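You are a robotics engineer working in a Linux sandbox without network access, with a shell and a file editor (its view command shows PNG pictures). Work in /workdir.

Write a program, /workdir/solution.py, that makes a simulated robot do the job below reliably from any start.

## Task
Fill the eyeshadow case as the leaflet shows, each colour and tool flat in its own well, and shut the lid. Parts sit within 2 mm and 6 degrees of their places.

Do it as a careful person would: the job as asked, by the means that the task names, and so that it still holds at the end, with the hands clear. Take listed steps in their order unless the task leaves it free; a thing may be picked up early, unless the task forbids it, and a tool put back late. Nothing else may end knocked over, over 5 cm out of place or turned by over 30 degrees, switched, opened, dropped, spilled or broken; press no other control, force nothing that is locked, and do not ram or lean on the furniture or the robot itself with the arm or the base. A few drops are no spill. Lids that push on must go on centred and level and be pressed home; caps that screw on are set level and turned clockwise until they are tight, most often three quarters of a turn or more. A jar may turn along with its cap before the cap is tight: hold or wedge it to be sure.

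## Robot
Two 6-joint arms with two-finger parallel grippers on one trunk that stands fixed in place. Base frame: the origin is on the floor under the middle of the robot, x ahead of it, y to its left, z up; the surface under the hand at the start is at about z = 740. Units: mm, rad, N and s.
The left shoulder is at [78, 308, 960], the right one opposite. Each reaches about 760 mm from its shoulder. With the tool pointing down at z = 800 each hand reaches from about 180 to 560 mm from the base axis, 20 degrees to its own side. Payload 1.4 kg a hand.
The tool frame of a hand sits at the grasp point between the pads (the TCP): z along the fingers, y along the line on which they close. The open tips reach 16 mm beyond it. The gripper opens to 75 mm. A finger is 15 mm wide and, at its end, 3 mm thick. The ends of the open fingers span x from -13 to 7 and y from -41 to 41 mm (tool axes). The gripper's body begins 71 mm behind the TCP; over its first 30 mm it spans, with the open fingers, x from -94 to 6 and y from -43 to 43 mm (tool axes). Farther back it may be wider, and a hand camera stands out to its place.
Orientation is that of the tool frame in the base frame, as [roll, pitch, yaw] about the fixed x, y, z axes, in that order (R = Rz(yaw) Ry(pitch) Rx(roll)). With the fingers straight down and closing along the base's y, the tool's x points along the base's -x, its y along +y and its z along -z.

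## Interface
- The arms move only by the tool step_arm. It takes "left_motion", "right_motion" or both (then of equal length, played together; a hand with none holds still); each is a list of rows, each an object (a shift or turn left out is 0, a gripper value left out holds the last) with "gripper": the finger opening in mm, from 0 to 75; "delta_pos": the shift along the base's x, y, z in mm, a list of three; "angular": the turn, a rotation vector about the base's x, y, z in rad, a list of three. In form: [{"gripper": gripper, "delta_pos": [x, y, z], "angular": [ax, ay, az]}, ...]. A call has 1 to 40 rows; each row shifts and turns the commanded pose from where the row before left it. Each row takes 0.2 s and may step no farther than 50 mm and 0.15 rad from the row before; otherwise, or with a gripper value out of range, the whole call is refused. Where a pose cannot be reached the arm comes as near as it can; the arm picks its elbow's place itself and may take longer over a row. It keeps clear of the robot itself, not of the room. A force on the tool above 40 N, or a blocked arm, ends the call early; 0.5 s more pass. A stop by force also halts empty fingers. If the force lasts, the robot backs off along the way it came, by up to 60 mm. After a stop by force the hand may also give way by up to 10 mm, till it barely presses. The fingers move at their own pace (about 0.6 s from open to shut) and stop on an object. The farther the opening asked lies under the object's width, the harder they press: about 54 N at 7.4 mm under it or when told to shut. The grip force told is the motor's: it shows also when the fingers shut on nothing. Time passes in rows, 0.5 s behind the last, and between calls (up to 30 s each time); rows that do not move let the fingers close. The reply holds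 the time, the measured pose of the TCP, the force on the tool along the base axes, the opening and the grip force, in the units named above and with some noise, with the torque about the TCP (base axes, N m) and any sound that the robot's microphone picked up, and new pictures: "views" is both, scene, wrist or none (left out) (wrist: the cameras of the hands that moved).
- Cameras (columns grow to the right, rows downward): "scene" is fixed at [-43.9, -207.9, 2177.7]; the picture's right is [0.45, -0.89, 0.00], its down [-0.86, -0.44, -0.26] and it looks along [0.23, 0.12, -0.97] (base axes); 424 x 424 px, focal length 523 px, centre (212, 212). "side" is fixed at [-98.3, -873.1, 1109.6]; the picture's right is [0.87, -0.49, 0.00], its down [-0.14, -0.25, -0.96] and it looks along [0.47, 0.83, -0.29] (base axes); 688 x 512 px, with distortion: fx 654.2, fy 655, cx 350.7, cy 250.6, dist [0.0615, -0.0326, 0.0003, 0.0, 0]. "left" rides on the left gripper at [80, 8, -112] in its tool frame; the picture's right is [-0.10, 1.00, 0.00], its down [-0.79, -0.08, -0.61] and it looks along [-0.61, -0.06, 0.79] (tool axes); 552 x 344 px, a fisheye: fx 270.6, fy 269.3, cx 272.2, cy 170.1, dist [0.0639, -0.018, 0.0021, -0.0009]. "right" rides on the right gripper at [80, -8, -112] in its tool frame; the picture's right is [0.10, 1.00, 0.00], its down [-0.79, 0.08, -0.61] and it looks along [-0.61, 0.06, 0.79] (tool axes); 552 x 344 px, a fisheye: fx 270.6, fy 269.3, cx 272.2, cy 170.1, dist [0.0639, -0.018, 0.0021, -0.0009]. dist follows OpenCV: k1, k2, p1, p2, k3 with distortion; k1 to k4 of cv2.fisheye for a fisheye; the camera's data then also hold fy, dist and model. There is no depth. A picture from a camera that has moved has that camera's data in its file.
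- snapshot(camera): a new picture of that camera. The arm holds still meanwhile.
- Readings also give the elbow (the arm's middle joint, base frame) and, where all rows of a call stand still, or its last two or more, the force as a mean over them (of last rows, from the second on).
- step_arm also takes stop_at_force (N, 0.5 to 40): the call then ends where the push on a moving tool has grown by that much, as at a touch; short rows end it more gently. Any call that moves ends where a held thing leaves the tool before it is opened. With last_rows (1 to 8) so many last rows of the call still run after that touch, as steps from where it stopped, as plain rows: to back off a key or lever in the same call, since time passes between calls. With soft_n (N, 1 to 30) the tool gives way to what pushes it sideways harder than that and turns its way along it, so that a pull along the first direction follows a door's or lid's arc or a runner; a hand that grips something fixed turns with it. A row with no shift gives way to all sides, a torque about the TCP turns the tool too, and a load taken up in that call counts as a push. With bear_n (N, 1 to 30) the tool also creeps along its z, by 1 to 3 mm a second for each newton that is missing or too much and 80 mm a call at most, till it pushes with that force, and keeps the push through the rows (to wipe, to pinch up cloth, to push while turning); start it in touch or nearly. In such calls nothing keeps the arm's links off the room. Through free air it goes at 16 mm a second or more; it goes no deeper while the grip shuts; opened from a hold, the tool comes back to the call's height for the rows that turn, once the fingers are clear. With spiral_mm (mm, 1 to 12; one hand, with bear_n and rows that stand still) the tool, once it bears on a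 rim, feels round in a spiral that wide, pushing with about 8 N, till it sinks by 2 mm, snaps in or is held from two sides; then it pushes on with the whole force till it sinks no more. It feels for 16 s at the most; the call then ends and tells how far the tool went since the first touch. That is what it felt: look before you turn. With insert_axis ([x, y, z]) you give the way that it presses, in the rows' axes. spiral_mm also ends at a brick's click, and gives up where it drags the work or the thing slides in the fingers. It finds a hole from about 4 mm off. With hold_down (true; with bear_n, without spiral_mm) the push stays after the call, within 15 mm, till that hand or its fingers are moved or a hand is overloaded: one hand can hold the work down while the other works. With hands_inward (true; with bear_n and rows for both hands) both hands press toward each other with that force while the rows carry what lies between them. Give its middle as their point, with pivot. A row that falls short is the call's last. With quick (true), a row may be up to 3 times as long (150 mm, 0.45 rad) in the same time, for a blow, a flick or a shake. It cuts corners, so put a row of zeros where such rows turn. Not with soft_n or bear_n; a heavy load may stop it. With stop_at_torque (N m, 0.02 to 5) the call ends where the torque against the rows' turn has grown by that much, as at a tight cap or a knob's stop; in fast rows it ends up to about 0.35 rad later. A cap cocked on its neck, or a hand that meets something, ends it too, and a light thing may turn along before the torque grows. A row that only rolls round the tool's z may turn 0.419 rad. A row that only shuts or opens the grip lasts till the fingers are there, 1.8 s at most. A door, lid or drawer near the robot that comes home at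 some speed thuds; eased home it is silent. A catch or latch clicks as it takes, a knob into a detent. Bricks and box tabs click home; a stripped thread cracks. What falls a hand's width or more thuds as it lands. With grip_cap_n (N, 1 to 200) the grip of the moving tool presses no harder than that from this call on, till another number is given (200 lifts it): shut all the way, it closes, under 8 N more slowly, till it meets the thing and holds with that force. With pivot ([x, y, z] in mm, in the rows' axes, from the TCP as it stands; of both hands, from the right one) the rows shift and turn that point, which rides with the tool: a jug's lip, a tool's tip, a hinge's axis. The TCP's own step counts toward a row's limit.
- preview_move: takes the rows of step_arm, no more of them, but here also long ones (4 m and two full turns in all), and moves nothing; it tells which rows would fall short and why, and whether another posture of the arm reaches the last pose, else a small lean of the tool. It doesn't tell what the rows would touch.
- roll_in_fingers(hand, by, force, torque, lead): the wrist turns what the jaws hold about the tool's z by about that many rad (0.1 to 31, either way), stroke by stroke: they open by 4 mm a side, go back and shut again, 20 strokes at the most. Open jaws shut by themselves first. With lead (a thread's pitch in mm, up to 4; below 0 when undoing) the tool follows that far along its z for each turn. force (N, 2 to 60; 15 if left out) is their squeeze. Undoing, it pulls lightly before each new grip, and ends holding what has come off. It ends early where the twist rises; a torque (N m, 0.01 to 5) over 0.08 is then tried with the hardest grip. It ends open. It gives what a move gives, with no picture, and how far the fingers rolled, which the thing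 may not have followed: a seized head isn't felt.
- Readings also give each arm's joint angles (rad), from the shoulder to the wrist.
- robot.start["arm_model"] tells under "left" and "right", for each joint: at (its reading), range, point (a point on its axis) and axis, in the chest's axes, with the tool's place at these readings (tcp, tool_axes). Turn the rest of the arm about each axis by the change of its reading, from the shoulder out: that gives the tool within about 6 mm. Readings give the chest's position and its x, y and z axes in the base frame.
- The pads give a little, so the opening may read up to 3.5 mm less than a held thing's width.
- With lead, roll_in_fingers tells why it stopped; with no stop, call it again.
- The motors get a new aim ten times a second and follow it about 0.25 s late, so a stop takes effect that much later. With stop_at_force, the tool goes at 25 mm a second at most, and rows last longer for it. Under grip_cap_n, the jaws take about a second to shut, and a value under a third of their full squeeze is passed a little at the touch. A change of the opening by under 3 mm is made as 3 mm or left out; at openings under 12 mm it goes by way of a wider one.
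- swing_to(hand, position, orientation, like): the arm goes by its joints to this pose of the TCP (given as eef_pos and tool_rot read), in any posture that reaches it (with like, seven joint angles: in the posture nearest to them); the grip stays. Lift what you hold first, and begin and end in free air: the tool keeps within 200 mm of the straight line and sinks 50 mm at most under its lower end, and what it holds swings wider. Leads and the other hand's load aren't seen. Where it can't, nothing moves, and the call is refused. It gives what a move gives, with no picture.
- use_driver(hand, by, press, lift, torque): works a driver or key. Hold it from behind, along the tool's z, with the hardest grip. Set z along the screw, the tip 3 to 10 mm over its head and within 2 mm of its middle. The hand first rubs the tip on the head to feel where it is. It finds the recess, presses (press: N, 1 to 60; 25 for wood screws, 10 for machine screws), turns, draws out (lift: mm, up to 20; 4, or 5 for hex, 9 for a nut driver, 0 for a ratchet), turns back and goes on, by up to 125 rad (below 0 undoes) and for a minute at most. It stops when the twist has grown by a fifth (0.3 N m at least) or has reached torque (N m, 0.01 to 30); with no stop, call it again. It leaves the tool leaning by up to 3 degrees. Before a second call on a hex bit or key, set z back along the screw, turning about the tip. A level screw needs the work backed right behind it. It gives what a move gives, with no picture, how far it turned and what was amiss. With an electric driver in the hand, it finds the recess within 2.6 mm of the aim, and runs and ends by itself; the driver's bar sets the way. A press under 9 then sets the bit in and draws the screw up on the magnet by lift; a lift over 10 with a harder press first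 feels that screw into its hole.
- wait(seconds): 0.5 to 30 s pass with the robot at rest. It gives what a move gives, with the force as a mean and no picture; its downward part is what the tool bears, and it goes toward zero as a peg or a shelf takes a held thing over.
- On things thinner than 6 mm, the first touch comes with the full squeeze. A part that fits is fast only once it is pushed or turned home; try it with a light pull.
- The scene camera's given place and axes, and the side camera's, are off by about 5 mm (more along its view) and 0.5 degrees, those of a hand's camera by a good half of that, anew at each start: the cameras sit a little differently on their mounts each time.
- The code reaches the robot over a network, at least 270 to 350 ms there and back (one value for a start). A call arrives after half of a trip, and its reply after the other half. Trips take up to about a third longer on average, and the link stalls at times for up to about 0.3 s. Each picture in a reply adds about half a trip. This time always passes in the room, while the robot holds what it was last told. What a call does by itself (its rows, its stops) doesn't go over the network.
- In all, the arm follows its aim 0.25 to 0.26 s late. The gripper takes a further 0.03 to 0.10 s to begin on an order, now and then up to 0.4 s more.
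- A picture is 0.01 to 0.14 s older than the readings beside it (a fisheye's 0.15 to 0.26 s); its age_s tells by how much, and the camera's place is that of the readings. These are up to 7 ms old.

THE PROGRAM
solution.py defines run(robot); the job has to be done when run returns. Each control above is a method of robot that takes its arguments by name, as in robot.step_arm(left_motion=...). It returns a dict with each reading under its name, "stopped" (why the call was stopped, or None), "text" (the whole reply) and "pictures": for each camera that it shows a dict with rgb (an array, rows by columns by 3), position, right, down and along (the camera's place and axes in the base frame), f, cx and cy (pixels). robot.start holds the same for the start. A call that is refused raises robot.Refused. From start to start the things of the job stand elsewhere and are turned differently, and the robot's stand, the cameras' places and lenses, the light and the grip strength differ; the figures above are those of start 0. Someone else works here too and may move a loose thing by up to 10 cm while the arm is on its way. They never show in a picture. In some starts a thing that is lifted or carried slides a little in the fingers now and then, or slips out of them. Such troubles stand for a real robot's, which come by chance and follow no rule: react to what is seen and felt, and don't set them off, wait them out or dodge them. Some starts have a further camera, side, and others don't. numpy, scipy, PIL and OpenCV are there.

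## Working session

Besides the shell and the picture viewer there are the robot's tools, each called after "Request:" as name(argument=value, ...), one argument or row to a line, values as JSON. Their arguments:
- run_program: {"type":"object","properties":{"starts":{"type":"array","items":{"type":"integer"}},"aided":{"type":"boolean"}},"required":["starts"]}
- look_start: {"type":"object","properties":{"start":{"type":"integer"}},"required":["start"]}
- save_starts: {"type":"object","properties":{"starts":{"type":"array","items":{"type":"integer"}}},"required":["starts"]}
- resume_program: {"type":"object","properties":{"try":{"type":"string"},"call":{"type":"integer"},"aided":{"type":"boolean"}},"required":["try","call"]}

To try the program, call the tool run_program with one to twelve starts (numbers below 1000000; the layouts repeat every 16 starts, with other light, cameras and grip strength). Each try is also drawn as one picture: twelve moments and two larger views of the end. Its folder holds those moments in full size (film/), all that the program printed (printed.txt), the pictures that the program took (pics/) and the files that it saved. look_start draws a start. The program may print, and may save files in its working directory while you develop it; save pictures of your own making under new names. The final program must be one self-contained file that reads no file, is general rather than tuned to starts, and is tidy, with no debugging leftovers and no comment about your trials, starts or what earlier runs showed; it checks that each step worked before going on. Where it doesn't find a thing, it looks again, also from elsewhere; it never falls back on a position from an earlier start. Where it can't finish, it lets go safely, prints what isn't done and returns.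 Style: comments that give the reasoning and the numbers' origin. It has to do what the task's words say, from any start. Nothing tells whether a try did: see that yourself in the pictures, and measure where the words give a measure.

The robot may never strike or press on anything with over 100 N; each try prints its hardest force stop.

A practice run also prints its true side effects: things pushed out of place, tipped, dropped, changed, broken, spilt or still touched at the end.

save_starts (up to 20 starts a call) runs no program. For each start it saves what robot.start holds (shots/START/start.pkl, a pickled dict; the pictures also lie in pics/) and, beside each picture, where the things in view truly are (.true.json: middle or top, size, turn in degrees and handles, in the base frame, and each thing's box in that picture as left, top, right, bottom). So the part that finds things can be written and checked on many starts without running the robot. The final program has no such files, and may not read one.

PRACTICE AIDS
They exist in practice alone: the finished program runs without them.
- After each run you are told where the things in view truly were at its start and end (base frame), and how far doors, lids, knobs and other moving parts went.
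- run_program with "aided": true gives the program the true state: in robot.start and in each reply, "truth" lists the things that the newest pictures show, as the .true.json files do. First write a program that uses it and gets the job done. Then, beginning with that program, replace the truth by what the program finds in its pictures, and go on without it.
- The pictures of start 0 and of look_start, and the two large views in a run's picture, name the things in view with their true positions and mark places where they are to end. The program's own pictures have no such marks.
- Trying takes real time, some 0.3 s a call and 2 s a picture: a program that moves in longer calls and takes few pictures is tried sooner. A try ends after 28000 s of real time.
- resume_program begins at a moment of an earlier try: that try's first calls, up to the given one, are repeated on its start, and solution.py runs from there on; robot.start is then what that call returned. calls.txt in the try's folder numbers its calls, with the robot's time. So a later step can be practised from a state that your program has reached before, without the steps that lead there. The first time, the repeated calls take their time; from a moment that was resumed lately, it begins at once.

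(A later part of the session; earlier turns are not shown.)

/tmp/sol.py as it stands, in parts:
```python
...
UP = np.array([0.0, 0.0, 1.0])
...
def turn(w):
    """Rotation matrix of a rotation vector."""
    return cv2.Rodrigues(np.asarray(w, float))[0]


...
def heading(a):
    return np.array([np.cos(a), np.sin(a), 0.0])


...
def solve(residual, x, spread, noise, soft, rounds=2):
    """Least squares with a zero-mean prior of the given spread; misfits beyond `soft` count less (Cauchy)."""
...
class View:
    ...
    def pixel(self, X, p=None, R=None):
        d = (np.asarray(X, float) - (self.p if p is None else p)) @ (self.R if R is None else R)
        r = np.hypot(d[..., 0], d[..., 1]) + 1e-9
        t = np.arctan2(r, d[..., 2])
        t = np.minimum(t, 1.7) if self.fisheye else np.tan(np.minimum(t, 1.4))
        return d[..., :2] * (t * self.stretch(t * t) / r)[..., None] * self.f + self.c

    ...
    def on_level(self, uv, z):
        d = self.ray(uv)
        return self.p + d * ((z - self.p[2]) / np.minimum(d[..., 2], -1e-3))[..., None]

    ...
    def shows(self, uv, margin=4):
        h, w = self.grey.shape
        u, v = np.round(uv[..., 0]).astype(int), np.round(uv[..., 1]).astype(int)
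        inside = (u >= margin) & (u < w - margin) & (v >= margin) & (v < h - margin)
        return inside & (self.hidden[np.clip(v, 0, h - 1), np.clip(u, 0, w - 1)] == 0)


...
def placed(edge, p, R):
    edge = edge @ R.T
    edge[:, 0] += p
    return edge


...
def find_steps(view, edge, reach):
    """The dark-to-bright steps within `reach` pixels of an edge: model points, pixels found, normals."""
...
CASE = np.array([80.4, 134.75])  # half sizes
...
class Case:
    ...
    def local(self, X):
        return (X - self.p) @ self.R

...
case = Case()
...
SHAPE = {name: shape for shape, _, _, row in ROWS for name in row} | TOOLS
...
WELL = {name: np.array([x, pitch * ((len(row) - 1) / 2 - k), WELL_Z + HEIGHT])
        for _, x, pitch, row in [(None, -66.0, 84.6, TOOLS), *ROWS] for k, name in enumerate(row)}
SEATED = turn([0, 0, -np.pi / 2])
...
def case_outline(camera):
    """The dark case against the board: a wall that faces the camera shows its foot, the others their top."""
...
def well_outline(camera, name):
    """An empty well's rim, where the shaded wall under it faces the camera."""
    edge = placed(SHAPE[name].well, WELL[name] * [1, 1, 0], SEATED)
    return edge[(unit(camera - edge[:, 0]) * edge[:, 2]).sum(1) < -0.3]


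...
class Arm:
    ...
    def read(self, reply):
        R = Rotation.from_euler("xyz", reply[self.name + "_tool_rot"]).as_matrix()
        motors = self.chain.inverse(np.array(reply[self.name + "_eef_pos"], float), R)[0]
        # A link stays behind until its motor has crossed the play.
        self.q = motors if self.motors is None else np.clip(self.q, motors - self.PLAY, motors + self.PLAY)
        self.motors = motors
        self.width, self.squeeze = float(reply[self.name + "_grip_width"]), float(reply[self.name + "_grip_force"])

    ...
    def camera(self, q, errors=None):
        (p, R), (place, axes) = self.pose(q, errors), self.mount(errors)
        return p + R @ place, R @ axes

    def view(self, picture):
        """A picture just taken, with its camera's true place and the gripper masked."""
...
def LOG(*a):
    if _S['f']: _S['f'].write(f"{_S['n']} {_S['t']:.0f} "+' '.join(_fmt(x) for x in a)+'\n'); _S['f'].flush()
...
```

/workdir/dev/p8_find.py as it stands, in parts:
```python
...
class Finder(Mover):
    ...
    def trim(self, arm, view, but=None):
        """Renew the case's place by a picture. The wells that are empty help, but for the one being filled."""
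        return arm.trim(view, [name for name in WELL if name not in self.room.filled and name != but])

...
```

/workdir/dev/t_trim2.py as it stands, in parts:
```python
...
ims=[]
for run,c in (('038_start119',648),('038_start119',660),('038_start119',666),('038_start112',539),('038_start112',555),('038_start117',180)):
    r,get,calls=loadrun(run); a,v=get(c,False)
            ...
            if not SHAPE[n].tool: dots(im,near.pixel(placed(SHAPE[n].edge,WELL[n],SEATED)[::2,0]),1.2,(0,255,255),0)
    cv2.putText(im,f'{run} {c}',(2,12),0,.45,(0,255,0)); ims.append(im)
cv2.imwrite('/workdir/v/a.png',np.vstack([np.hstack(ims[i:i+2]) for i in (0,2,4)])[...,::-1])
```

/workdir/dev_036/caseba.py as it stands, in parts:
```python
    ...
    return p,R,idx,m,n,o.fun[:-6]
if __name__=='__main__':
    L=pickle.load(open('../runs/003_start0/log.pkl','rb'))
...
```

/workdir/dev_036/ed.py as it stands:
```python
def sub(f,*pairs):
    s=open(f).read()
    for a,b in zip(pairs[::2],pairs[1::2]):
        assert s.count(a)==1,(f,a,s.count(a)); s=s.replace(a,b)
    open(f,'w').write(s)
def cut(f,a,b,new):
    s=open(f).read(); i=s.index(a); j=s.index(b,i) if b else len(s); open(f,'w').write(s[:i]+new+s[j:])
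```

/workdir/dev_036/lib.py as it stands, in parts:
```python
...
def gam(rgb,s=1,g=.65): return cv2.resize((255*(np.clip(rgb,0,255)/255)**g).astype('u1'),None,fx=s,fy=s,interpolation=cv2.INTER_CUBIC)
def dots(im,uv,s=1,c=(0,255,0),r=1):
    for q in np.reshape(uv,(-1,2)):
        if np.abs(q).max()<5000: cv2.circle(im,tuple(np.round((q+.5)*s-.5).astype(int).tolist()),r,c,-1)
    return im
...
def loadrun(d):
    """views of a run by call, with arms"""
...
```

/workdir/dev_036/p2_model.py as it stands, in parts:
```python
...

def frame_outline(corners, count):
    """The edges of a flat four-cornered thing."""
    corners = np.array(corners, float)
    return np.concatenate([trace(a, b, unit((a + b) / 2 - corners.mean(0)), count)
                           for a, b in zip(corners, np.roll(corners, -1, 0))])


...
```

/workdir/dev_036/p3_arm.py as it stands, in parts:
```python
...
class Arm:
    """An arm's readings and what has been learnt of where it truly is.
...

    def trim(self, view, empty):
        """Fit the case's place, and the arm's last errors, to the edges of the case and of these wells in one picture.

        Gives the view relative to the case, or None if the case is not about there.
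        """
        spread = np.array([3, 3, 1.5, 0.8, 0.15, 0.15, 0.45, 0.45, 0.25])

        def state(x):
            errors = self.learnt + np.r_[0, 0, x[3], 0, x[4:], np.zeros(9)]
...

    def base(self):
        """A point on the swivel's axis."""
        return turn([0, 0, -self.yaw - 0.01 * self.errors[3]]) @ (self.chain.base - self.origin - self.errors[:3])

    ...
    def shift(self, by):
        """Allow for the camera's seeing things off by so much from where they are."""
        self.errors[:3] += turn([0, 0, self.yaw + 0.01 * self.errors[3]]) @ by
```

View /workdir/v/a.png

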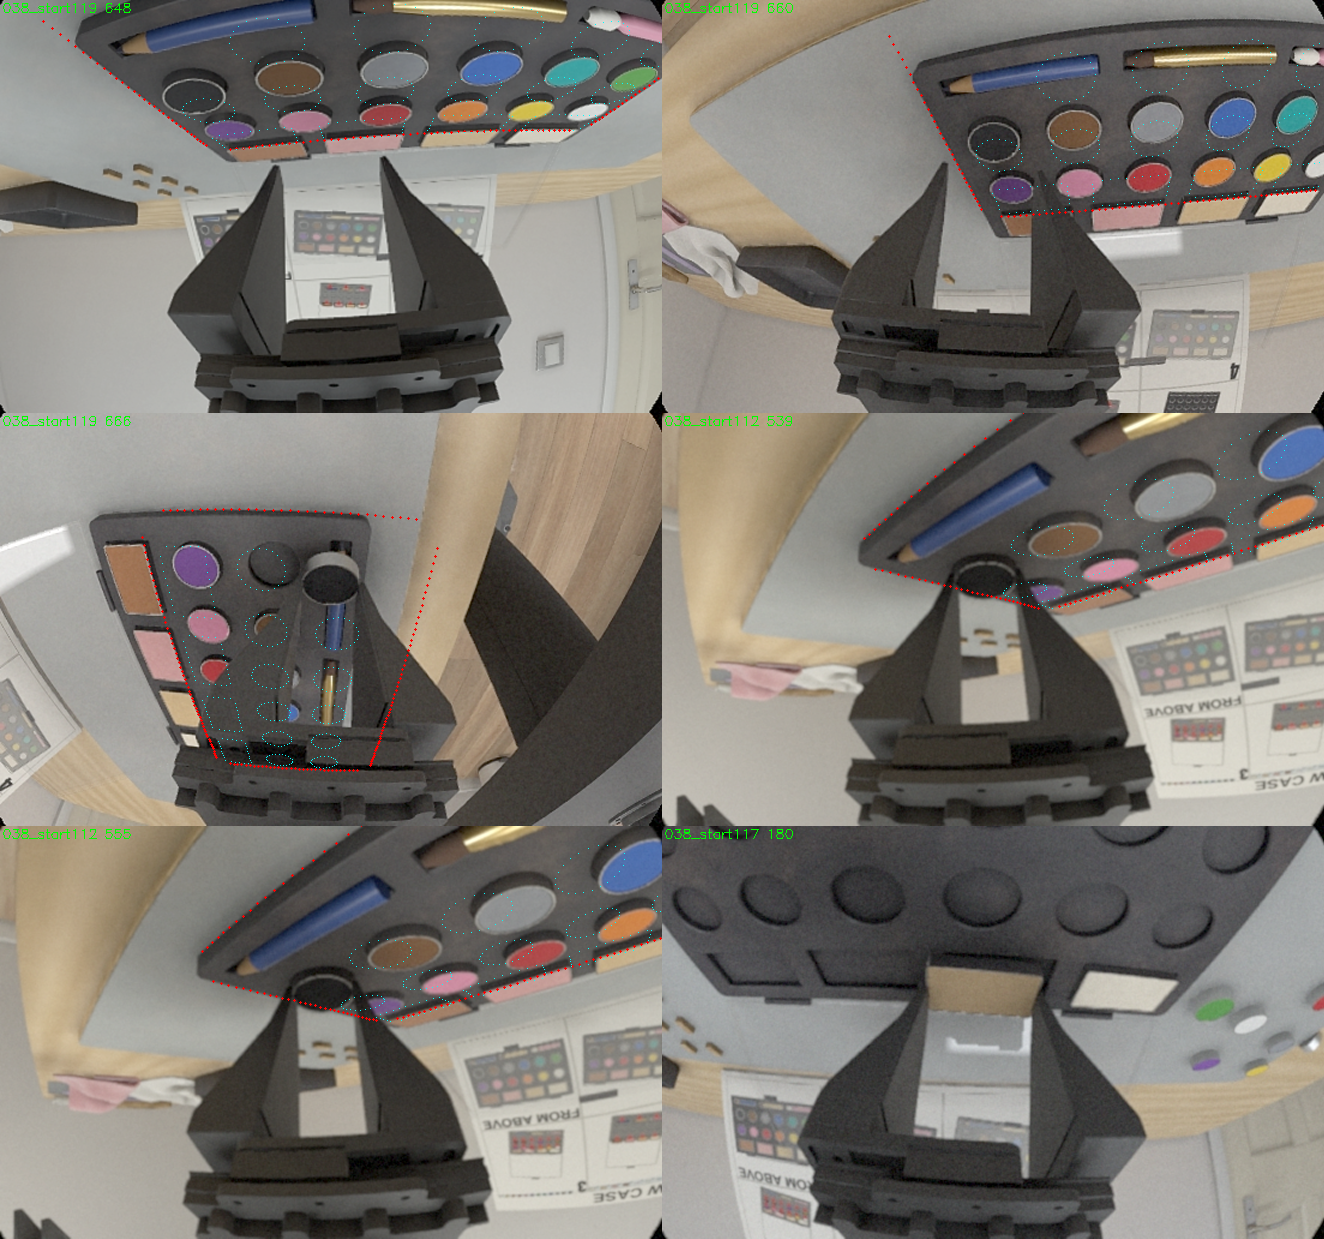

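```bash
cd /workdir/dev; cp -r /workdir/dev /workdir/dev_038; cat > t_trim3.py <<'E'
from lib import *
import re
def rims(names):
    """The bright rims of seated pans, against the dark case."""
    edges=[placed(SHAPE[n].edge[::3], WELL[n], SEATED) for n in names if not SHAPE[n].tool]
    e=np.concatenate(edges+[np.zeros((0,3,3))])
    e[:,0]+=0.6*e[:,2]; e[:,2]*=-1
    return e
def trim2(self, view, empty, filled, W=0.3, K=0.004, TOL=1.3):
    spread = np.array([3, 3, 1.5, 0.8, 0.15, 0.15, 0.45, 0.45, 0.25])
    def state(x):
        errors = self.learnt + np.r_[0, 0, x[3], 0, x[4:], np.zeros(9)]
        return case.p + np.r_[x[:2], 0], case.R @ turn(0.01 * x[2] * UP), errors
    def eye(x):
        at, axes, errors = state(x)
        p, R = self.camera(view.q, errors)
        return (p - at) @ axes, axes.T @ R
    pans=rims(filled)
    def attempt(reaches):
        x = np.zeros(len(spread))
        for reach in reaches:
            near.p, near.R = eye(x)
            wells = [well_outline(near.p, name) for name in empty if reach < 4]
            edge = np.concatenate([case_outline(near.p)] + wells)
            A=find_steps(near, edge, reach); B=find_steps(near, pans, reach+1.5) if len(pans) else [a[:0] for a in A]
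            X,uv,n=(np.concatenate(k) for k in zip(A,B)); n[len(A[0]):]*=W
            x = solve(lambda x: ((near.pixel(X, *eye(x)) - uv) * n).sum(1),
                      x, spread, 1.0, max(0.5, reach / 6), rounds=1)
        r=np.abs(((near.pixel(X, *eye(x)) - uv) * n).sum(1))
        hits = (r[:len(A[0])] < 1).sum()+(r[len(A[0]):] < TOL*W*2).sum()
        s=hits / max(near.shows(near.pixel(np.concatenate([edge,pans])[:, 0]), 6).sum(), 30)
        return s-K*((x/spread)**2).sum(), s, x
    near = copy.copy(view)
    _, support, x = max(map(attempt, ((5, 3, 2.5), (8, 5, 3, 2.5), (14, 7, 3, 2.5))), key=lambda found: found[0])
    near.p, near.R = eye(x)
    return near,support,x
if __name__=='__main__':
  ims=[]
  for run,c in (('038_start119',648),('038_start119',660),('038_start119',688),('038_start112',539),('038_start112',555),('038_start117',180)):
    r,get,calls=loadrun(run); a,v=get(c,False)
    d=[x for x in r['views'] if x['call']==c][0]
    a.learnt=d['learnt']
    empty=[n for n in WELL if n not in d['filled'] and n!='black']
    t=time.time(); near,s,x=trim2(a,v,empty,d['filled']); print(run,c,s,x,time.time()-t,d['case'][0])
    im=gam(v.rgb,1.2)
    if near:
        dots(im,near.pixel(case_outline(near.p)[:,0]),1.2,(255,0,0))
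        dots(im,near.pixel(rims(d['filled'])[:,0]),1.2,(0,255,255),0)
        for n in empty: dots(im,near.pixel(well_outline(near.p,n)[:,0]),1.2,(255,255,0),0)
    cv2.putText(im,f'{run} {c}',(2,12),0,.45,(0,255,0)); ims.append(im)
  cv2.imwrite('/workdir/v/a.png',np.vstack([np.hstack(ims[i:i+2]) for i in (0,2,4)])[...,::-1])
E
python3 t_trim3.py; cat /tmp/col2.txt
```

```text
038_start119 648 0.876750700280112 [ 1.54  1.94 -0.71  0.75  0.14  0.08  0.14  0.59 -0.07] 0.1074686050415039 [-2.69  1.97  0.  ]
038_start119 660 0.4121863799283154 [-3.36  0.91 -1.85 -1.27 -0.17 -0.16 -0.55  0.32 -0.01] 0.09318828582763672 [-25.14   0.41   0.  ]
038_start119 688 0.42727272727272725 [ 1.65  0.29  0.72  0.21  0.03  0.03  0.12  0.2  -0.01] 0.08782458305358887 [-38.91   2.     0.  ]
038_start112 539 0.7671232876712328 [ 0.58  0.63 -0.01  0.25  0.04  0.02 -0.01  0.38 -0.08] 0.12996506690979004 [-1.7   1.99  0.  ]
038_start112 555 0.7935779816513762 [-0.58  2.67  0.37  0.17  0.02  0.   -0.05  0.36 -0.11] 0.11008024215698242 [-0.51 -0.42  0.  ]
038_start117 180 0.4541284403669725 [-0.43  4.45 -1.07 -0.29 -0.06 -0.03 -0.05  0.75 -0.12] 0.09775328636169434 [ 1.9  -3.06  0.  ]
```

View /workdir/v/a.png

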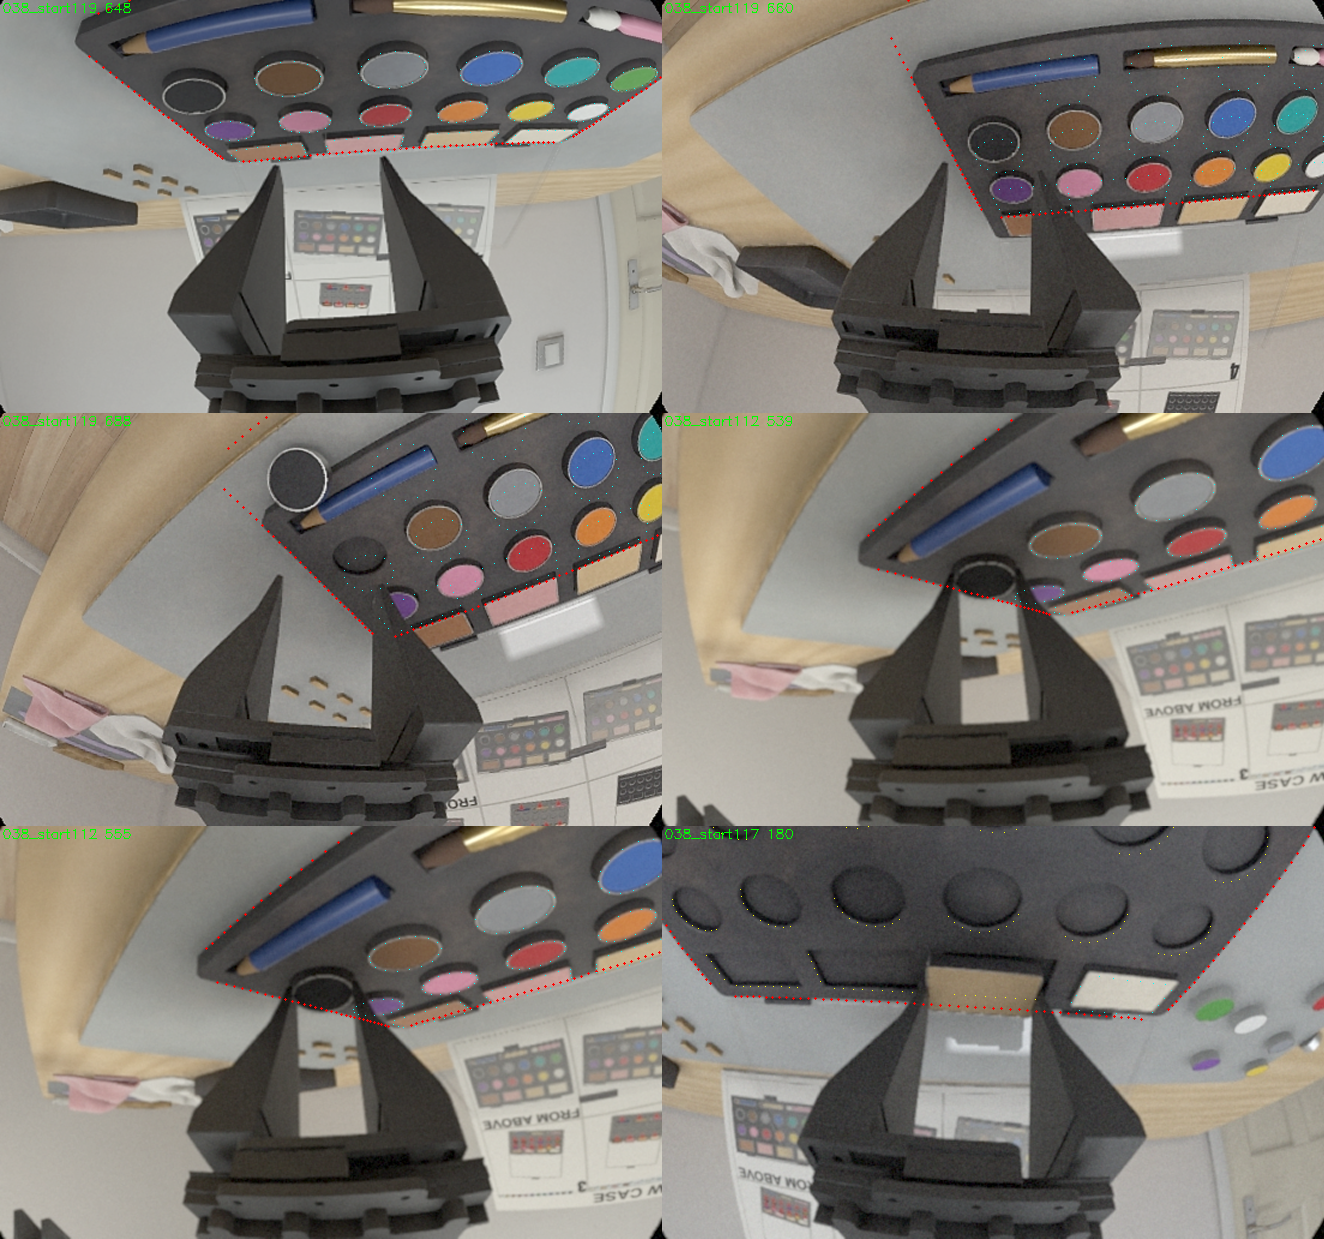

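```bash
cd /workdir/dev; cat /tmp/col2.txt; cat > t_trim4.py <<'E'
from t_trim3 import *
import t_trim3
rng=np.random.default_rng(0)
out=[]
t0=time.time()
for s in sys.argv[1:]:
    run=f'038_start{s}'
    r,get,calls=loadrun(run); D={x['call']:x for x in r['views']}
    L=open(f'../runs/{run}/log.txt').read().split('\n')
    tc=sorted({int(l.split()[0]) for l in L if len(l.split())>2 and l.split()[2]=='trim'})
    tc=[c for c in tc if c in D and not (s=='119' and c>648)]
    for c in tc[::2]:
        d=D[c]; a,v=get(c,False); a.learnt=d['learnt']; c0=(case.p.copy(),case.R.copy())
        P=case.local(v.on_level(v.c+[0,-50],0)); P[:2]=np.clip(P[:2],-CASE+10,CASE-10)
        nxt=min((n for n in WELL if n not in d['filled']),key=lambda n:np.linalg.norm(WELL[n]-P),default=None)
        empty=[n for n in WELL if n not in d['filled'] and n!=nxt]
        res=[]
        for k in range(2):
            sh=np.r_[rng.normal(0,4,2),0]*k
            for filled in ([],d['filled']):
                case.p,case.R=c0[0]+sh,c0[1]
                near,sp,x=trim2(a,v,empty,filled,K=0.004*bool(filled))
                res.append((sp,near.on_level(v.c+[0,-50],0)[:2],x))
        out.append((run,c,len(d['filled']),res))
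    print(run,len(out),time.time()-t0,flush=True)
pickle.dump(out,open(f'/tmp/trim_{sys.argv[1]}.pkl','wb'))
E
ls ../runs | grep 038; ps aux | grep t_col2 | head -2
```

```text
038_start112
038_start113
038_start114
038_start115
038_start116
038_start117
038_start119
038_start121
038_start122
038_start124
038_start125
038_start127
agent    14862  0.0  0.0   7696  3224 ?        S    00:16   0:00 timeout 560 python3 t_col2.py
```

```bash
cd /workdir/dev; timeout 400 python3 t_trim4.py 112 117 119 113 122 124; cat /tmp/col2.txt
cat > t_trim5.py <<'E'
import pickle,sys,numpy as np
np.set_printoptions(suppress=True,precision=2,linewidth=220)
O=sum((pickle.load(open(f'/tmp/trim_{k}.pkl','rb')) for k in sys.argv[1:]),[])
S=np.array([[r[0] for r in o[3]] for o in O]); P=np.array([[r[1] for r in o[3]] for o in O]); N=np.array([o[2] for o in O])
print(len(O))
for lo,hi in ((0,4),(4,8),(8,14),(14,20)):
    m=(N>=lo)&(N<hi)
    print('filled',lo,hi,m.sum(),'support old',np.percentile(S[m,0],[1,10,50]),'new',np.percentile(S[m,1],[1,10,50]))
    e=lambda a,b:np.linalg.norm(P[m,a]-P[m,b],axis=1)
    print('   old-new',np.percentile(e(0,1),[50,90,99,100]),' perturbed old',np.percentile(e(0,2),[50,90,99,100]),'new',np.percentile(e(1,3),[50,90,99,100]))
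    print('   accepted&wrong>2.5 old',((e(1,2)>2.5)&(S[m,2]>.5)).sum(),'new',((e(1,3)>2.5)&(S[m,3]>.5)).sum(),'rejected old',(S[m,2]<.5).sum(),'new',(S[m,3]<.5).sum())
for o,s,p in zip(O,S,P):
    if np.linalg.norm(p[0]-p[1])>2 or s[1]<.58: print(o[:3],s,p[0]-p[1],o[3][1][2])
E
python3 t_trim5.py 112
```

```text
038_start112 64 26.812180995941162
038_start117 124 57.30176901817322
038_start119 162 76.89453744888306
038_start113 204 96.4547791481018
038_start122 250 118.22440767288208
038_start124 294 141.55730414390564
109 027_start10
294
filled 0 4 58 support old [0.67 0.85 0.89] new [0.67 0.85 0.89]
   old-new [0.   0.   0.02 0.03]  perturbed old [ 0.05  0.17 10.75 14.78] new [ 0.05  0.17 12.27 14.78]
   accepted&wrong>2.5 old 1 new 1 rejected old 2 new 2
filled 4 8 56 support old [0.45 0.81 0.91] new [0.48 0.78 0.91]
   old-new [0.03 0.18 2.   3.23]  perturbed old [ 0.08  3.49 14.55 17.2 ] new [ 0.09  2.67 15.52 16.85]
   accepted&wrong>2.5 old 4 new 4 rejected old 5 new 4
filled 8 14 71 support old [0.61 0.77 0.88] new [0.73 0.85 0.91]
   old-new [0.08 0.52 2.18 2.29]  perturbed old [ 0.07  0.34  7.52 11.04] new [0.04 0.11 1.38 4.25]
   accepted&wrong>2.5 old 3 new 0 rejected old 0 new 1
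filled 14 20 109 support old [0.68 0.77 0.89] new [0.52 0.86 0.94]
   old-new [ 0.28  0.93  8.95 28.37]  perturbed old [ 0.11  0.84 10.64 15.07] new [ 0.06  0.2  10.65 12.  ]
   accepted&wrong>2.5 old 12 new 5 rejected old 0 new 1
('038_start112', 539, 18) [0.71 0.77 0.64 0.76] [6.21 3.23] [ 0.58  0.63 -0.01  0.25  0.04  0.02 -0.01  0.38 -0.08]
('038_start112', 580, 18) [0.92 0.55 0.95 0.96] [-0.55  0.07] [-2.09 12.26  2.96 -0.17 -0.05 -0.03 -0.2   0.58  0.09]
('038_start112', 589, 18) [0.91 0.51 0.91 0.7 ] [-0.03 -0.01] [ 0.42  0.18 -0.05  0.36  0.03  0.01 -0.16  0.37  0.  ]
('038_start112', 597, 18) [0.72 0.74 0.74 0.69] [-8.95 -0.14] [-6.74 -0.05  0.24  0.05 -0.02 -0.06 -0.35  0.43  0.07]
('038_start112', 602, 18) [0.76 0.43 0.74 0.74] [0.35 0.04] [-3.86  1.86  3.32 -0.14 -0.05 -0.06 -0.37  0.14  0.12]
('038_start112', 608, 18) [0.73 0.68 0.74 0.89] [-7.6  -0.18] [-7.14 -0.28  0.75 -0.07 -0.04 -0.07 -0.32  0.3   0.08]
('038_start112', 641, 18) [0.73 0.77 0.73 0.66] [-8.91 -0.11] [-6.81 -0.21  0.27  0.21  0.   -0.04 -0.3   0.48  0.08]
('038_start112', 646, 18) [0.75 0.67 0.59 0.34] [-4.66  0.34] [-6.72  0.39  2.21 -0.17 -0.09 -0.11 -0.68  0.41  0.12]
('038_start112', 675, 18) [0.86 0.93 0.88 0.92] [-2.52 -1.61] [ 0.06  1.1   0.07  0.52  0.01 -0.01 -0.46  0.17 -0.04]
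('038_start117', 180, 4) [0.44 0.47 0.75 0.78] [-0.77  0.34] [-0.43  4.45 -1.07 -0.29 -0.06 -0.03 -0.05  0.75 -0.12]
('038_start117', 223, 4) [0.45 0.48 0.44 0.66] [-0.07  1.  ] [ 0.66  1.14 -1.75 -0.64 -0.1  -0.05 -0.04  1.14 -0.23]
('038_start117', 331, 6) [0.82 0.81 0.83 0.76] [-3.06 -1.03] [-1.19  0.04 -0.07  0.67  0.03 -0.02 -0.7   0.42 -0.02]
('038_start117', 378, 8) [0.54 0.79 0.52 0.79] [-1.55 -1.46] [ 0.68 -1.33 -0.34 -0.84 -0.14 -0.07 -0.11  0.41 -0.07]
('038_start117', 461, 10) [0.67 0.76 0.67 0.76] [-1.21  1.65] [-0.37 -0.1   0.06 -1.45 -0.18 -0.08  0.28 -0.19  0.09]
('038_start117', 530, 12) [0.69 0.79 0.72 0.79] [-2.28 -0.25] [-0.94  0.06 -0.11 -0.62 -0.05 -0.    0.48  0.16 -0.04]
('038_start119', 648, 18) [0.81 0.88 0.81 0.87] [28.36  0.67] [ 1.54  1.94 -0.71  0.75  0.14  0.08  0.14  0.59 -0.07]
```

```bash
cd /workdir/dev; cat > t_trim6.py <<'E'
from t_trim3 import *
ims=[]
for run,c in [('038_start'+k.split(':')[0],int(k.split(':')[1])) for k in sys.argv[1:]]:
  r,get,calls=loadrun(run); a,v=get(c,False)
  d=[x for x in r['views'] if x['call']==c][0]
  a.learnt=d['learnt']
  empty=[n for n in WELL if n not in d['filled'] and n!='black']
  for f in ([],d['filled']):
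    near,s,x=trim2(a,v,empty,f); print(run,c,s,x,d['case'][0],(d['errors']-d['learnt'])[:9])
    im=gam(v.rgb,1.2)
    dots(im,near.pixel(case_outline(near.p)[:,0]),1.2,(255,0,0))
    dots(im,near.pixel(rims(d['filled'])[:,0]),1.2,(0,255,255),1)
    for n in empty: dots(im,near.pixel(well_outline(near.p,n)[:,0]),1.2,(255,255,0),0)
    cv2.putText(im,f'{run} {c} {s:.2f}',(2,12),0,.45,(0,255,0)); ims.append(im)
cv2.imwrite('/workdir/v/a.png',np.vstack([np.hstack(ims[i:i+2]) for i in range(0,len(ims),2)])[...,::-1])
E
python3 t_trim6.py 112:597 112:589 112:608
```

```text
038_start112 597 0.7216494845360825 [ 1.19  0.11 -0.05  0.23  0.02  0.02 -0.03  0.2  -0.  ] [9.84 1.05 0.  ] [ 0.    0.    0.32  0.    0.01 -0.01 -0.27  0.22  0.01]
038_start112 597 0.7416107382550335 [-6.74 -0.05  0.24  0.05 -0.02 -0.06 -0.35  0.43  0.07] [9.84 1.05 0.  ] [ 0.    0.    0.32  0.    0.01 -0.01 -0.27  0.22  0.01]
038_start112 589 0.9099099099099099 [ 0.46  0.23 -0.05  0.41  0.03  0.01 -0.18  0.35  0.  ] [10.17  1.87  0.  ] [ 0.    0.    0.34  0.    0.03  0.02 -0.11  0.36  0.  ]
038_start112 589 0.5127272727272727 [ 0.42  0.18 -0.05  0.36  0.03  0.01 -0.16  0.37  0.  ] [10.17  1.87  0.  ] [ 0.    0.    0.34  0.    0.03  0.02 -0.11  0.36  0.  ]
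038_start112 608 0.7291666666666666 [ 0.23 -0.24 -0.03  0.13  0.01  0.   -0.08  0.13  0.  ] [11.04  1.36  0.  ] [ 0.    0.    0.16  0.    0.01  0.01 -0.04  0.18 -0.  ]
038_start112 608 0.68 [-7.14 -0.28  0.75 -0.07 -0.04 -0.07 -0.32  0.3   0.08] [11.04  1.36  0.  ] [ 0.    0.    0.16  0.    0.01  0.01 -0.04  0.18 -0.  ]
```

View /workdir/v/a.png

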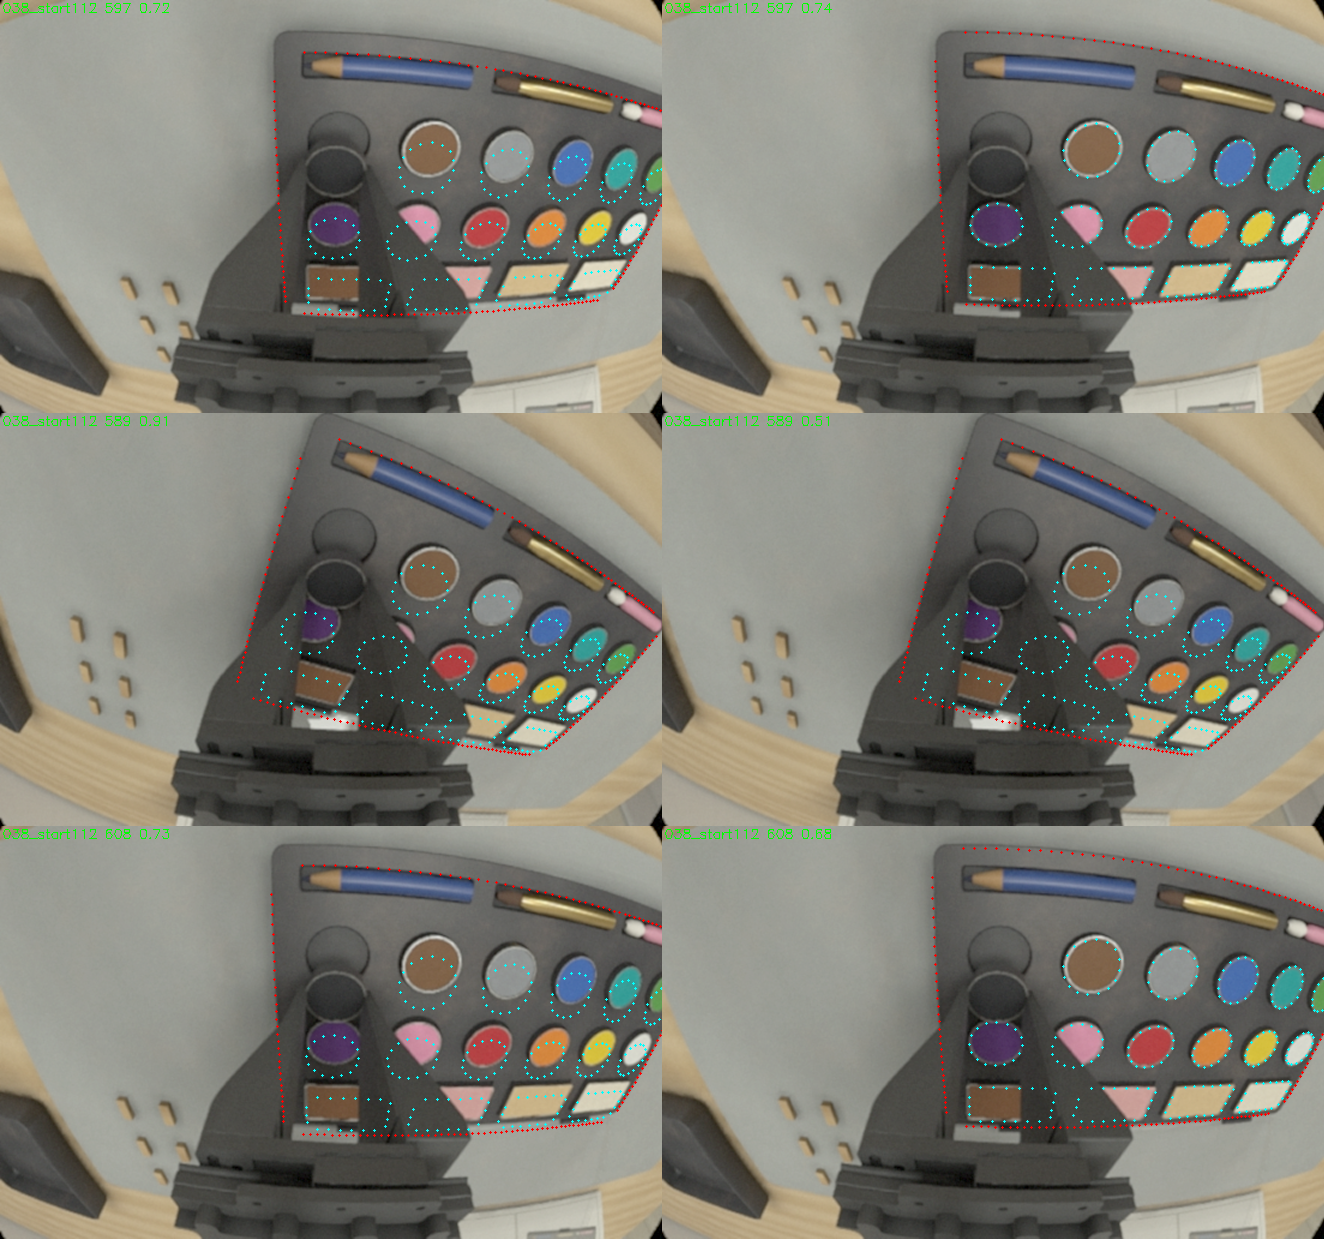

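```bash
cd /workdir/dev; cat ed.py; cat > /tmp/e.py <<'E'
from ed import *
cut('p3_arm.py','    def trim(self, view, empty):','    def base(self):','''    def trim(self, view, empty, filled):
        """Fit the case's place, and the arm's last errors, to the case, its empty wells and its pans in one picture.

        Gives the view relative to the case, or None if the case is not about there.
        """
        spread = np.array([3, 3, 1.5, 0.8, 0.15, 0.15, 0.45, 0.45, 0.25])
        near, pans = copy.copy(view), pan_outlines(filled)

        def state(x):
            errors = self.learnt + np.r_[0, 0, x[3], 0, x[4:], np.zeros(9)]
            return case.p + np.r_[x[:2], 0], case.R @ turn(0.01 * x[2] * UP), errors

        def eye(x):
            at, axes, errors = state(x)
            p, R = self.camera(view.q, errors)
            return (p - at) @ axes, axes.T @ R

        def attempt(shift, reaches):
            x = np.r_[shift[:2], np.zeros(7)]
            for reach in reaches:
                near.p, near.R = eye(x)
                wells = [well_outline(near.p, name) for name in empty if reach < 4]
                edge = np.concatenate([case_outline(near.p)] + wells)
                # A pan has 1 mm of play, two pixels or three, so its rim counts less than the case's own edges.
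                firm, loose = find_steps(near, edge, reach), find_steps(near, pans, reach + 1.5)
                X, uv, n = map(np.concatenate, zip(firm, (*loose[:2], 0.35 * loose[2])))
                x = solve(lambda x: ((near.pixel(X, *eye(x)) - uv) * n).sum(1),
                          x, spread, 1.0, max(0.5, reach / 6), rounds=1)
            hits = (np.abs(((near.pixel(X, *eye(x)) - uv) * n).sum(1)) < 1).sum()
            support = hits / max(near.shows(near.pixel(np.r_[edge, pans][:, 0]), 6).sum(), 30)
            return support - 0.004 * np.square(x / spread).sum(), x

        # A wide search may lock on to the slots and pans just inside the edge, a narrow one may miss the edge.
        # So while the fit is poor, it is begun again from places all round.
        found = [attempt(np.zeros(2), reaches) for reaches in ((5, 3, 2.5), (8, 5, 3, 2.5), (14, 7, 3, 2.5))]
        for radius, enough in ((6, 0.82), (13, 0.65)):
            if max(score for score, _ in found) < enough:
                found += [attempt(radius * heading(a), (6, 3, 2.5)) for a in np.arange(8) * np.pi / 4]
        score, x = max(found, key=lambda pair: pair[0])
        near.p, near.R = eye(x)
        LOG('trim', x, score, len(found)) #DEV
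        if score < 0.5:
            return None
        case.p, case.R, self.errors = state(x)
        view.p, view.R = self.camera(view.q)
        return near

''')
sub('p2_model.py','def frame_outline(','''def pan_outlines(names):
    """The outer edges of the bright rims of the pans among these things, as they lie in their wells."""
    edge = np.concatenate([np.zeros((0, 3, 3))] + [placed(SHAPE[name].edge[::3], WELL[name], SEATED)
                                                   for name in names if not SHAPE[name].tool])
    return np.stack([edge[:, 0] + 0.6 * edge[:, 2], edge[:, 1], -edge[:, 2]], 1)


def frame_outline(''')
sub('p8_find.py','''        """Renew the case's place by a picture. The wells that are empty help, but for the one being filled."""
        return arm.trim(view, [name for name in WELL if name not in self.room.filled and name != but])''','''        """Renew the case's place by a picture. The wells help, empty or full, but for the one in question."""
        others = [name for name in WELL if name != but]
        return arm.trim(view, [name for name in others if name not in self.room.filled],
                        [name for name in others if name in self.room.filled])''')
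E
python3 -c "exec(open('/tmp/e.py').read())"
cat > t_trim4.py <<'E'
from lib import *
G=Arm.trim.__globals__; last={}
def LG(*a):
    if a[0]=='trim': last['x']=a[1:]
G['LOG']=LG
rng=np.random.default_rng(0)
out=[]
t0=time.time()
for s in sys.argv[1:]:
    run=f'038_start{s}'
    r,get,calls=loadrun(run); D={x['call']:x for x in r['views']}
    L=open(f'../runs/{run}/log.txt').read().split('\n')
    tc=sorted({int(l.split()[0]) for l in L if len(l.split())>2 and l.split()[2]=='trim'})
    tc=[c for c in tc if c in D and not (s=='119' and c>648)]
    for c in tc[::2]:
        d=D[c]; a,v=get(c,False); a.learnt=d['learnt']; c0=(case.p.copy(),case.R.copy())
        P=case.local(v.on_level(v.c+[0,-50],0)); P[:2]=np.clip(P[:2],-CASE+10,CASE-10)
        nxt=min((n for n in WELL if n not in d['filled']),key=lambda n:np.linalg.norm(WELL[n]-P),default=None)
        empty=[n for n in WELL if n not in d['filled'] and n!=nxt]
        res=[]
        for k in range(3):
            case.p,case.R=c0[0]+np.r_[rng.normal(0,4,2),0]*k,c0[1]
            near=a.trim(v,empty,d['filled'])
            res.append((last['x'][1],near.on_level(v.c+[0,-50],0)[:2] if near else np.full(2,np.nan),last['x'][0],last['x'][2]))
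        out.append((run,c,len(d['filled']),res))
    print(run,len(out),time.time()-t0,flush=True)
pickle.dump(out,open(f'/tmp/trim_{sys.argv[1]}.pkl','wb'))
E
cat > t_trim5.py <<'E'
import pickle,sys,numpy as np
np.set_printoptions(suppress=True,precision=2,linewidth=220)
O=sum((pickle.load(open(f'/tmp/trim_{k}.pkl','rb')) for k in sys.argv[1:]),[])
S=np.array([[r[0] for r in o[3]] for o in O]); P=np.array([[r[1] for r in o[3]] for o in O]); N=np.array([o[2] for o in O]); T=np.array([[r[3] for r in o[3]] for o in O])
print(len(O))
for lo,hi in ((0,4),(4,8),(8,14),(14,20)):
    m=(N>=lo)&(N<hi)
    e=lambda a,b:np.linalg.norm(P[m,a]-P[m,b],axis=1)
    print('filled',lo,hi,m.sum(),'score',np.percentile(S[m,0],[0,1,10,50]),'attempts',T[m].mean(0))
    for k in (1,2): print('   perturbed',4*k,np.nanpercentile(e(0,k),[50,90,99,100]),'accepted&wrong',(e(0,k)>2.5).sum(),'rejected',(S[m,k]<.5).sum())
for o,s,p in zip(O,S,P):
    if (np.linalg.norm(p[0]-p[1:],axis=1)>2.5).any() or s[0]<.66 or np.abs(o[3][0][2][:2]).max()>5: print(o[:3],s,(p[0]-p[1:]).ravel(),o[3][0][2])
E
(timeout 400 python3 t_trim4.py 112 117 119 & timeout 400 python3 t_trim4.py 113 122 124 114; wait); python3 t_trim5.py 112 113
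```

```text
def sub(f,*pairs):
    s=open(f).read()
    for a,b in zip(pairs[::2],pairs[1::2]):
        assert s.count(a)==1,(f,a,s.count(a)); s=s.replace(a,b)
    open(f,'w').write(s)
def cut(f,a,b,new):
    s=open(f).read(); i=s.index(a); j=s.index(b,i) if b else len(s); open(f,'w').write(s[:i]+new+s[j:])
038_start113 42 21.480121612548828
038_start112 64 37.535144090652466
038_start122 88 52.09565281867981
038_start124 132 80.90761637687683
038_start117 124 81.43393301963806
038_start119 162 103.05183792114258
038_start114 173 104.32010889053345
335
filled 0 4 66 score [0.67 0.7  0.83 0.88] attempts [3.73 4.82 8.7 ]
   perturbed 4 [0.05 0.11 0.16 0.18] accepted&wrong 0 rejected 0
   perturbed 8 [0.08 0.25 3.52 7.  ] accepted&wrong 1 rejected 3
filled 4 8 65 score [0.74 0.75 0.8  0.89] attempts [4.35 5.71 8.05]
   perturbed 4 [0.05 0.15 1.48 3.15] accepted&wrong 1 rejected 0
   perturbed 8 [0.08 0.95 2.58 2.79] accepted&wrong 1 rejected 3
filled 8 14 83 score [0.72 0.74 0.83 0.9 ] attempts [3.67 4.16 5.6 ]
   perturbed 4 [0.04 0.12 0.18 0.21] accepted&wrong 0 rejected 0
   perturbed 8 [0.07 0.17 0.56 0.69] accepted&wrong 0 rejected 2
filled 14 20 121 score [0.68 0.76 0.87 0.93] attempts [3.46 3.6  6.83]
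   perturbed 4 [0.05 0.12 0.24 0.9 ] accepted&wrong 0 rejected 0
   perturbed 8 [ 0.1   0.27  1.02 41.24] accepted&wrong 1 rejected 6
('038_start112', 552, 18) [0.77 0.8  0.81] [0.06 0.02 0.08 0.  ] [-7.5   8.78  0.26  0.44  0.08  0.01 -0.07 -0.1  -0.09]
('038_start112', 580, 18) [0.88 0.94 0.53] [  0.09   0.08   0.08 -41.24] [-5.72 10.47 -1.08  0.28 -0.01 -0.04 -0.49  0.76  0.01]
('038_start112', 589, 18) [0.94 0.94 0.86] [ 0.05  0.03  0.02 -0.  ] [-7.87  0.01 -0.35  0.24  0.   -0.05 -0.37  0.55  0.05]
('038_start112', 597, 18) [0.87 0.94 0.31] [-0.15 -0.05   nan   nan] [-7.04 -0.03 -0.14  0.09 -0.02 -0.06 -0.35  0.41  0.06]
('038_start112', 602, 18) [0.9  0.94 0.85] [-0.08 -0.03 -0.25 -0.1 ] [-9.26 -0.17 -0.15  0.6   0.01 -0.07 -0.76  0.53  0.09]
('038_start112', 608, 18) [0.93 0.9  0.33] [-0.   -0.01   nan   nan] [-8.04 -0.39 -0.25  0.1  -0.01 -0.06 -0.33  0.28  0.06]
('038_start112', 641, 18) [0.87 0.88 0.92] [-0.11 -0.03 -0.1   0.  ] [-7.   -0.18 -0.02  0.28  0.01 -0.04 -0.33  0.45  0.07]
('038_start112', 646, 18) [0.68 0.87 0.94] [-0.9   0.05 -0.99  0.03] [-8.43 -0.51  0.37  0.32 -0.03 -0.1  -0.83  0.5   0.09]
('038_start112', 661, 18) [0.91 0.93 0.93] [-0.03 -0.01 -0.06 -0.03] [-6.11 -0.24 -0.48  0.24 -0.01 -0.05 -0.42  0.53  0.02]
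('038_start117', 316, 6) [0.79 0.79 0.66] [-0.12  0.11  2.67  0.82] [-2.33 -0.46  0.    0.86  0.04 -0.03 -0.93  0.46 -0.01]
('038_start119', 123, 1) [0.87 0.87 0.62] [ 0.01  0.08 -0.23  6.99] [-2.36  0.95  0.03 -0.16 -0.04 -0.04 -0.2   0.24  0.01]
('038_start122', 234, 6) [0.9  0.7  0.88] [ 2.97  1.04 -0.13  0.15] [-0.67  0.72 -0.06  0.57  0.04 -0.   -0.45  0.54 -0.02]
```

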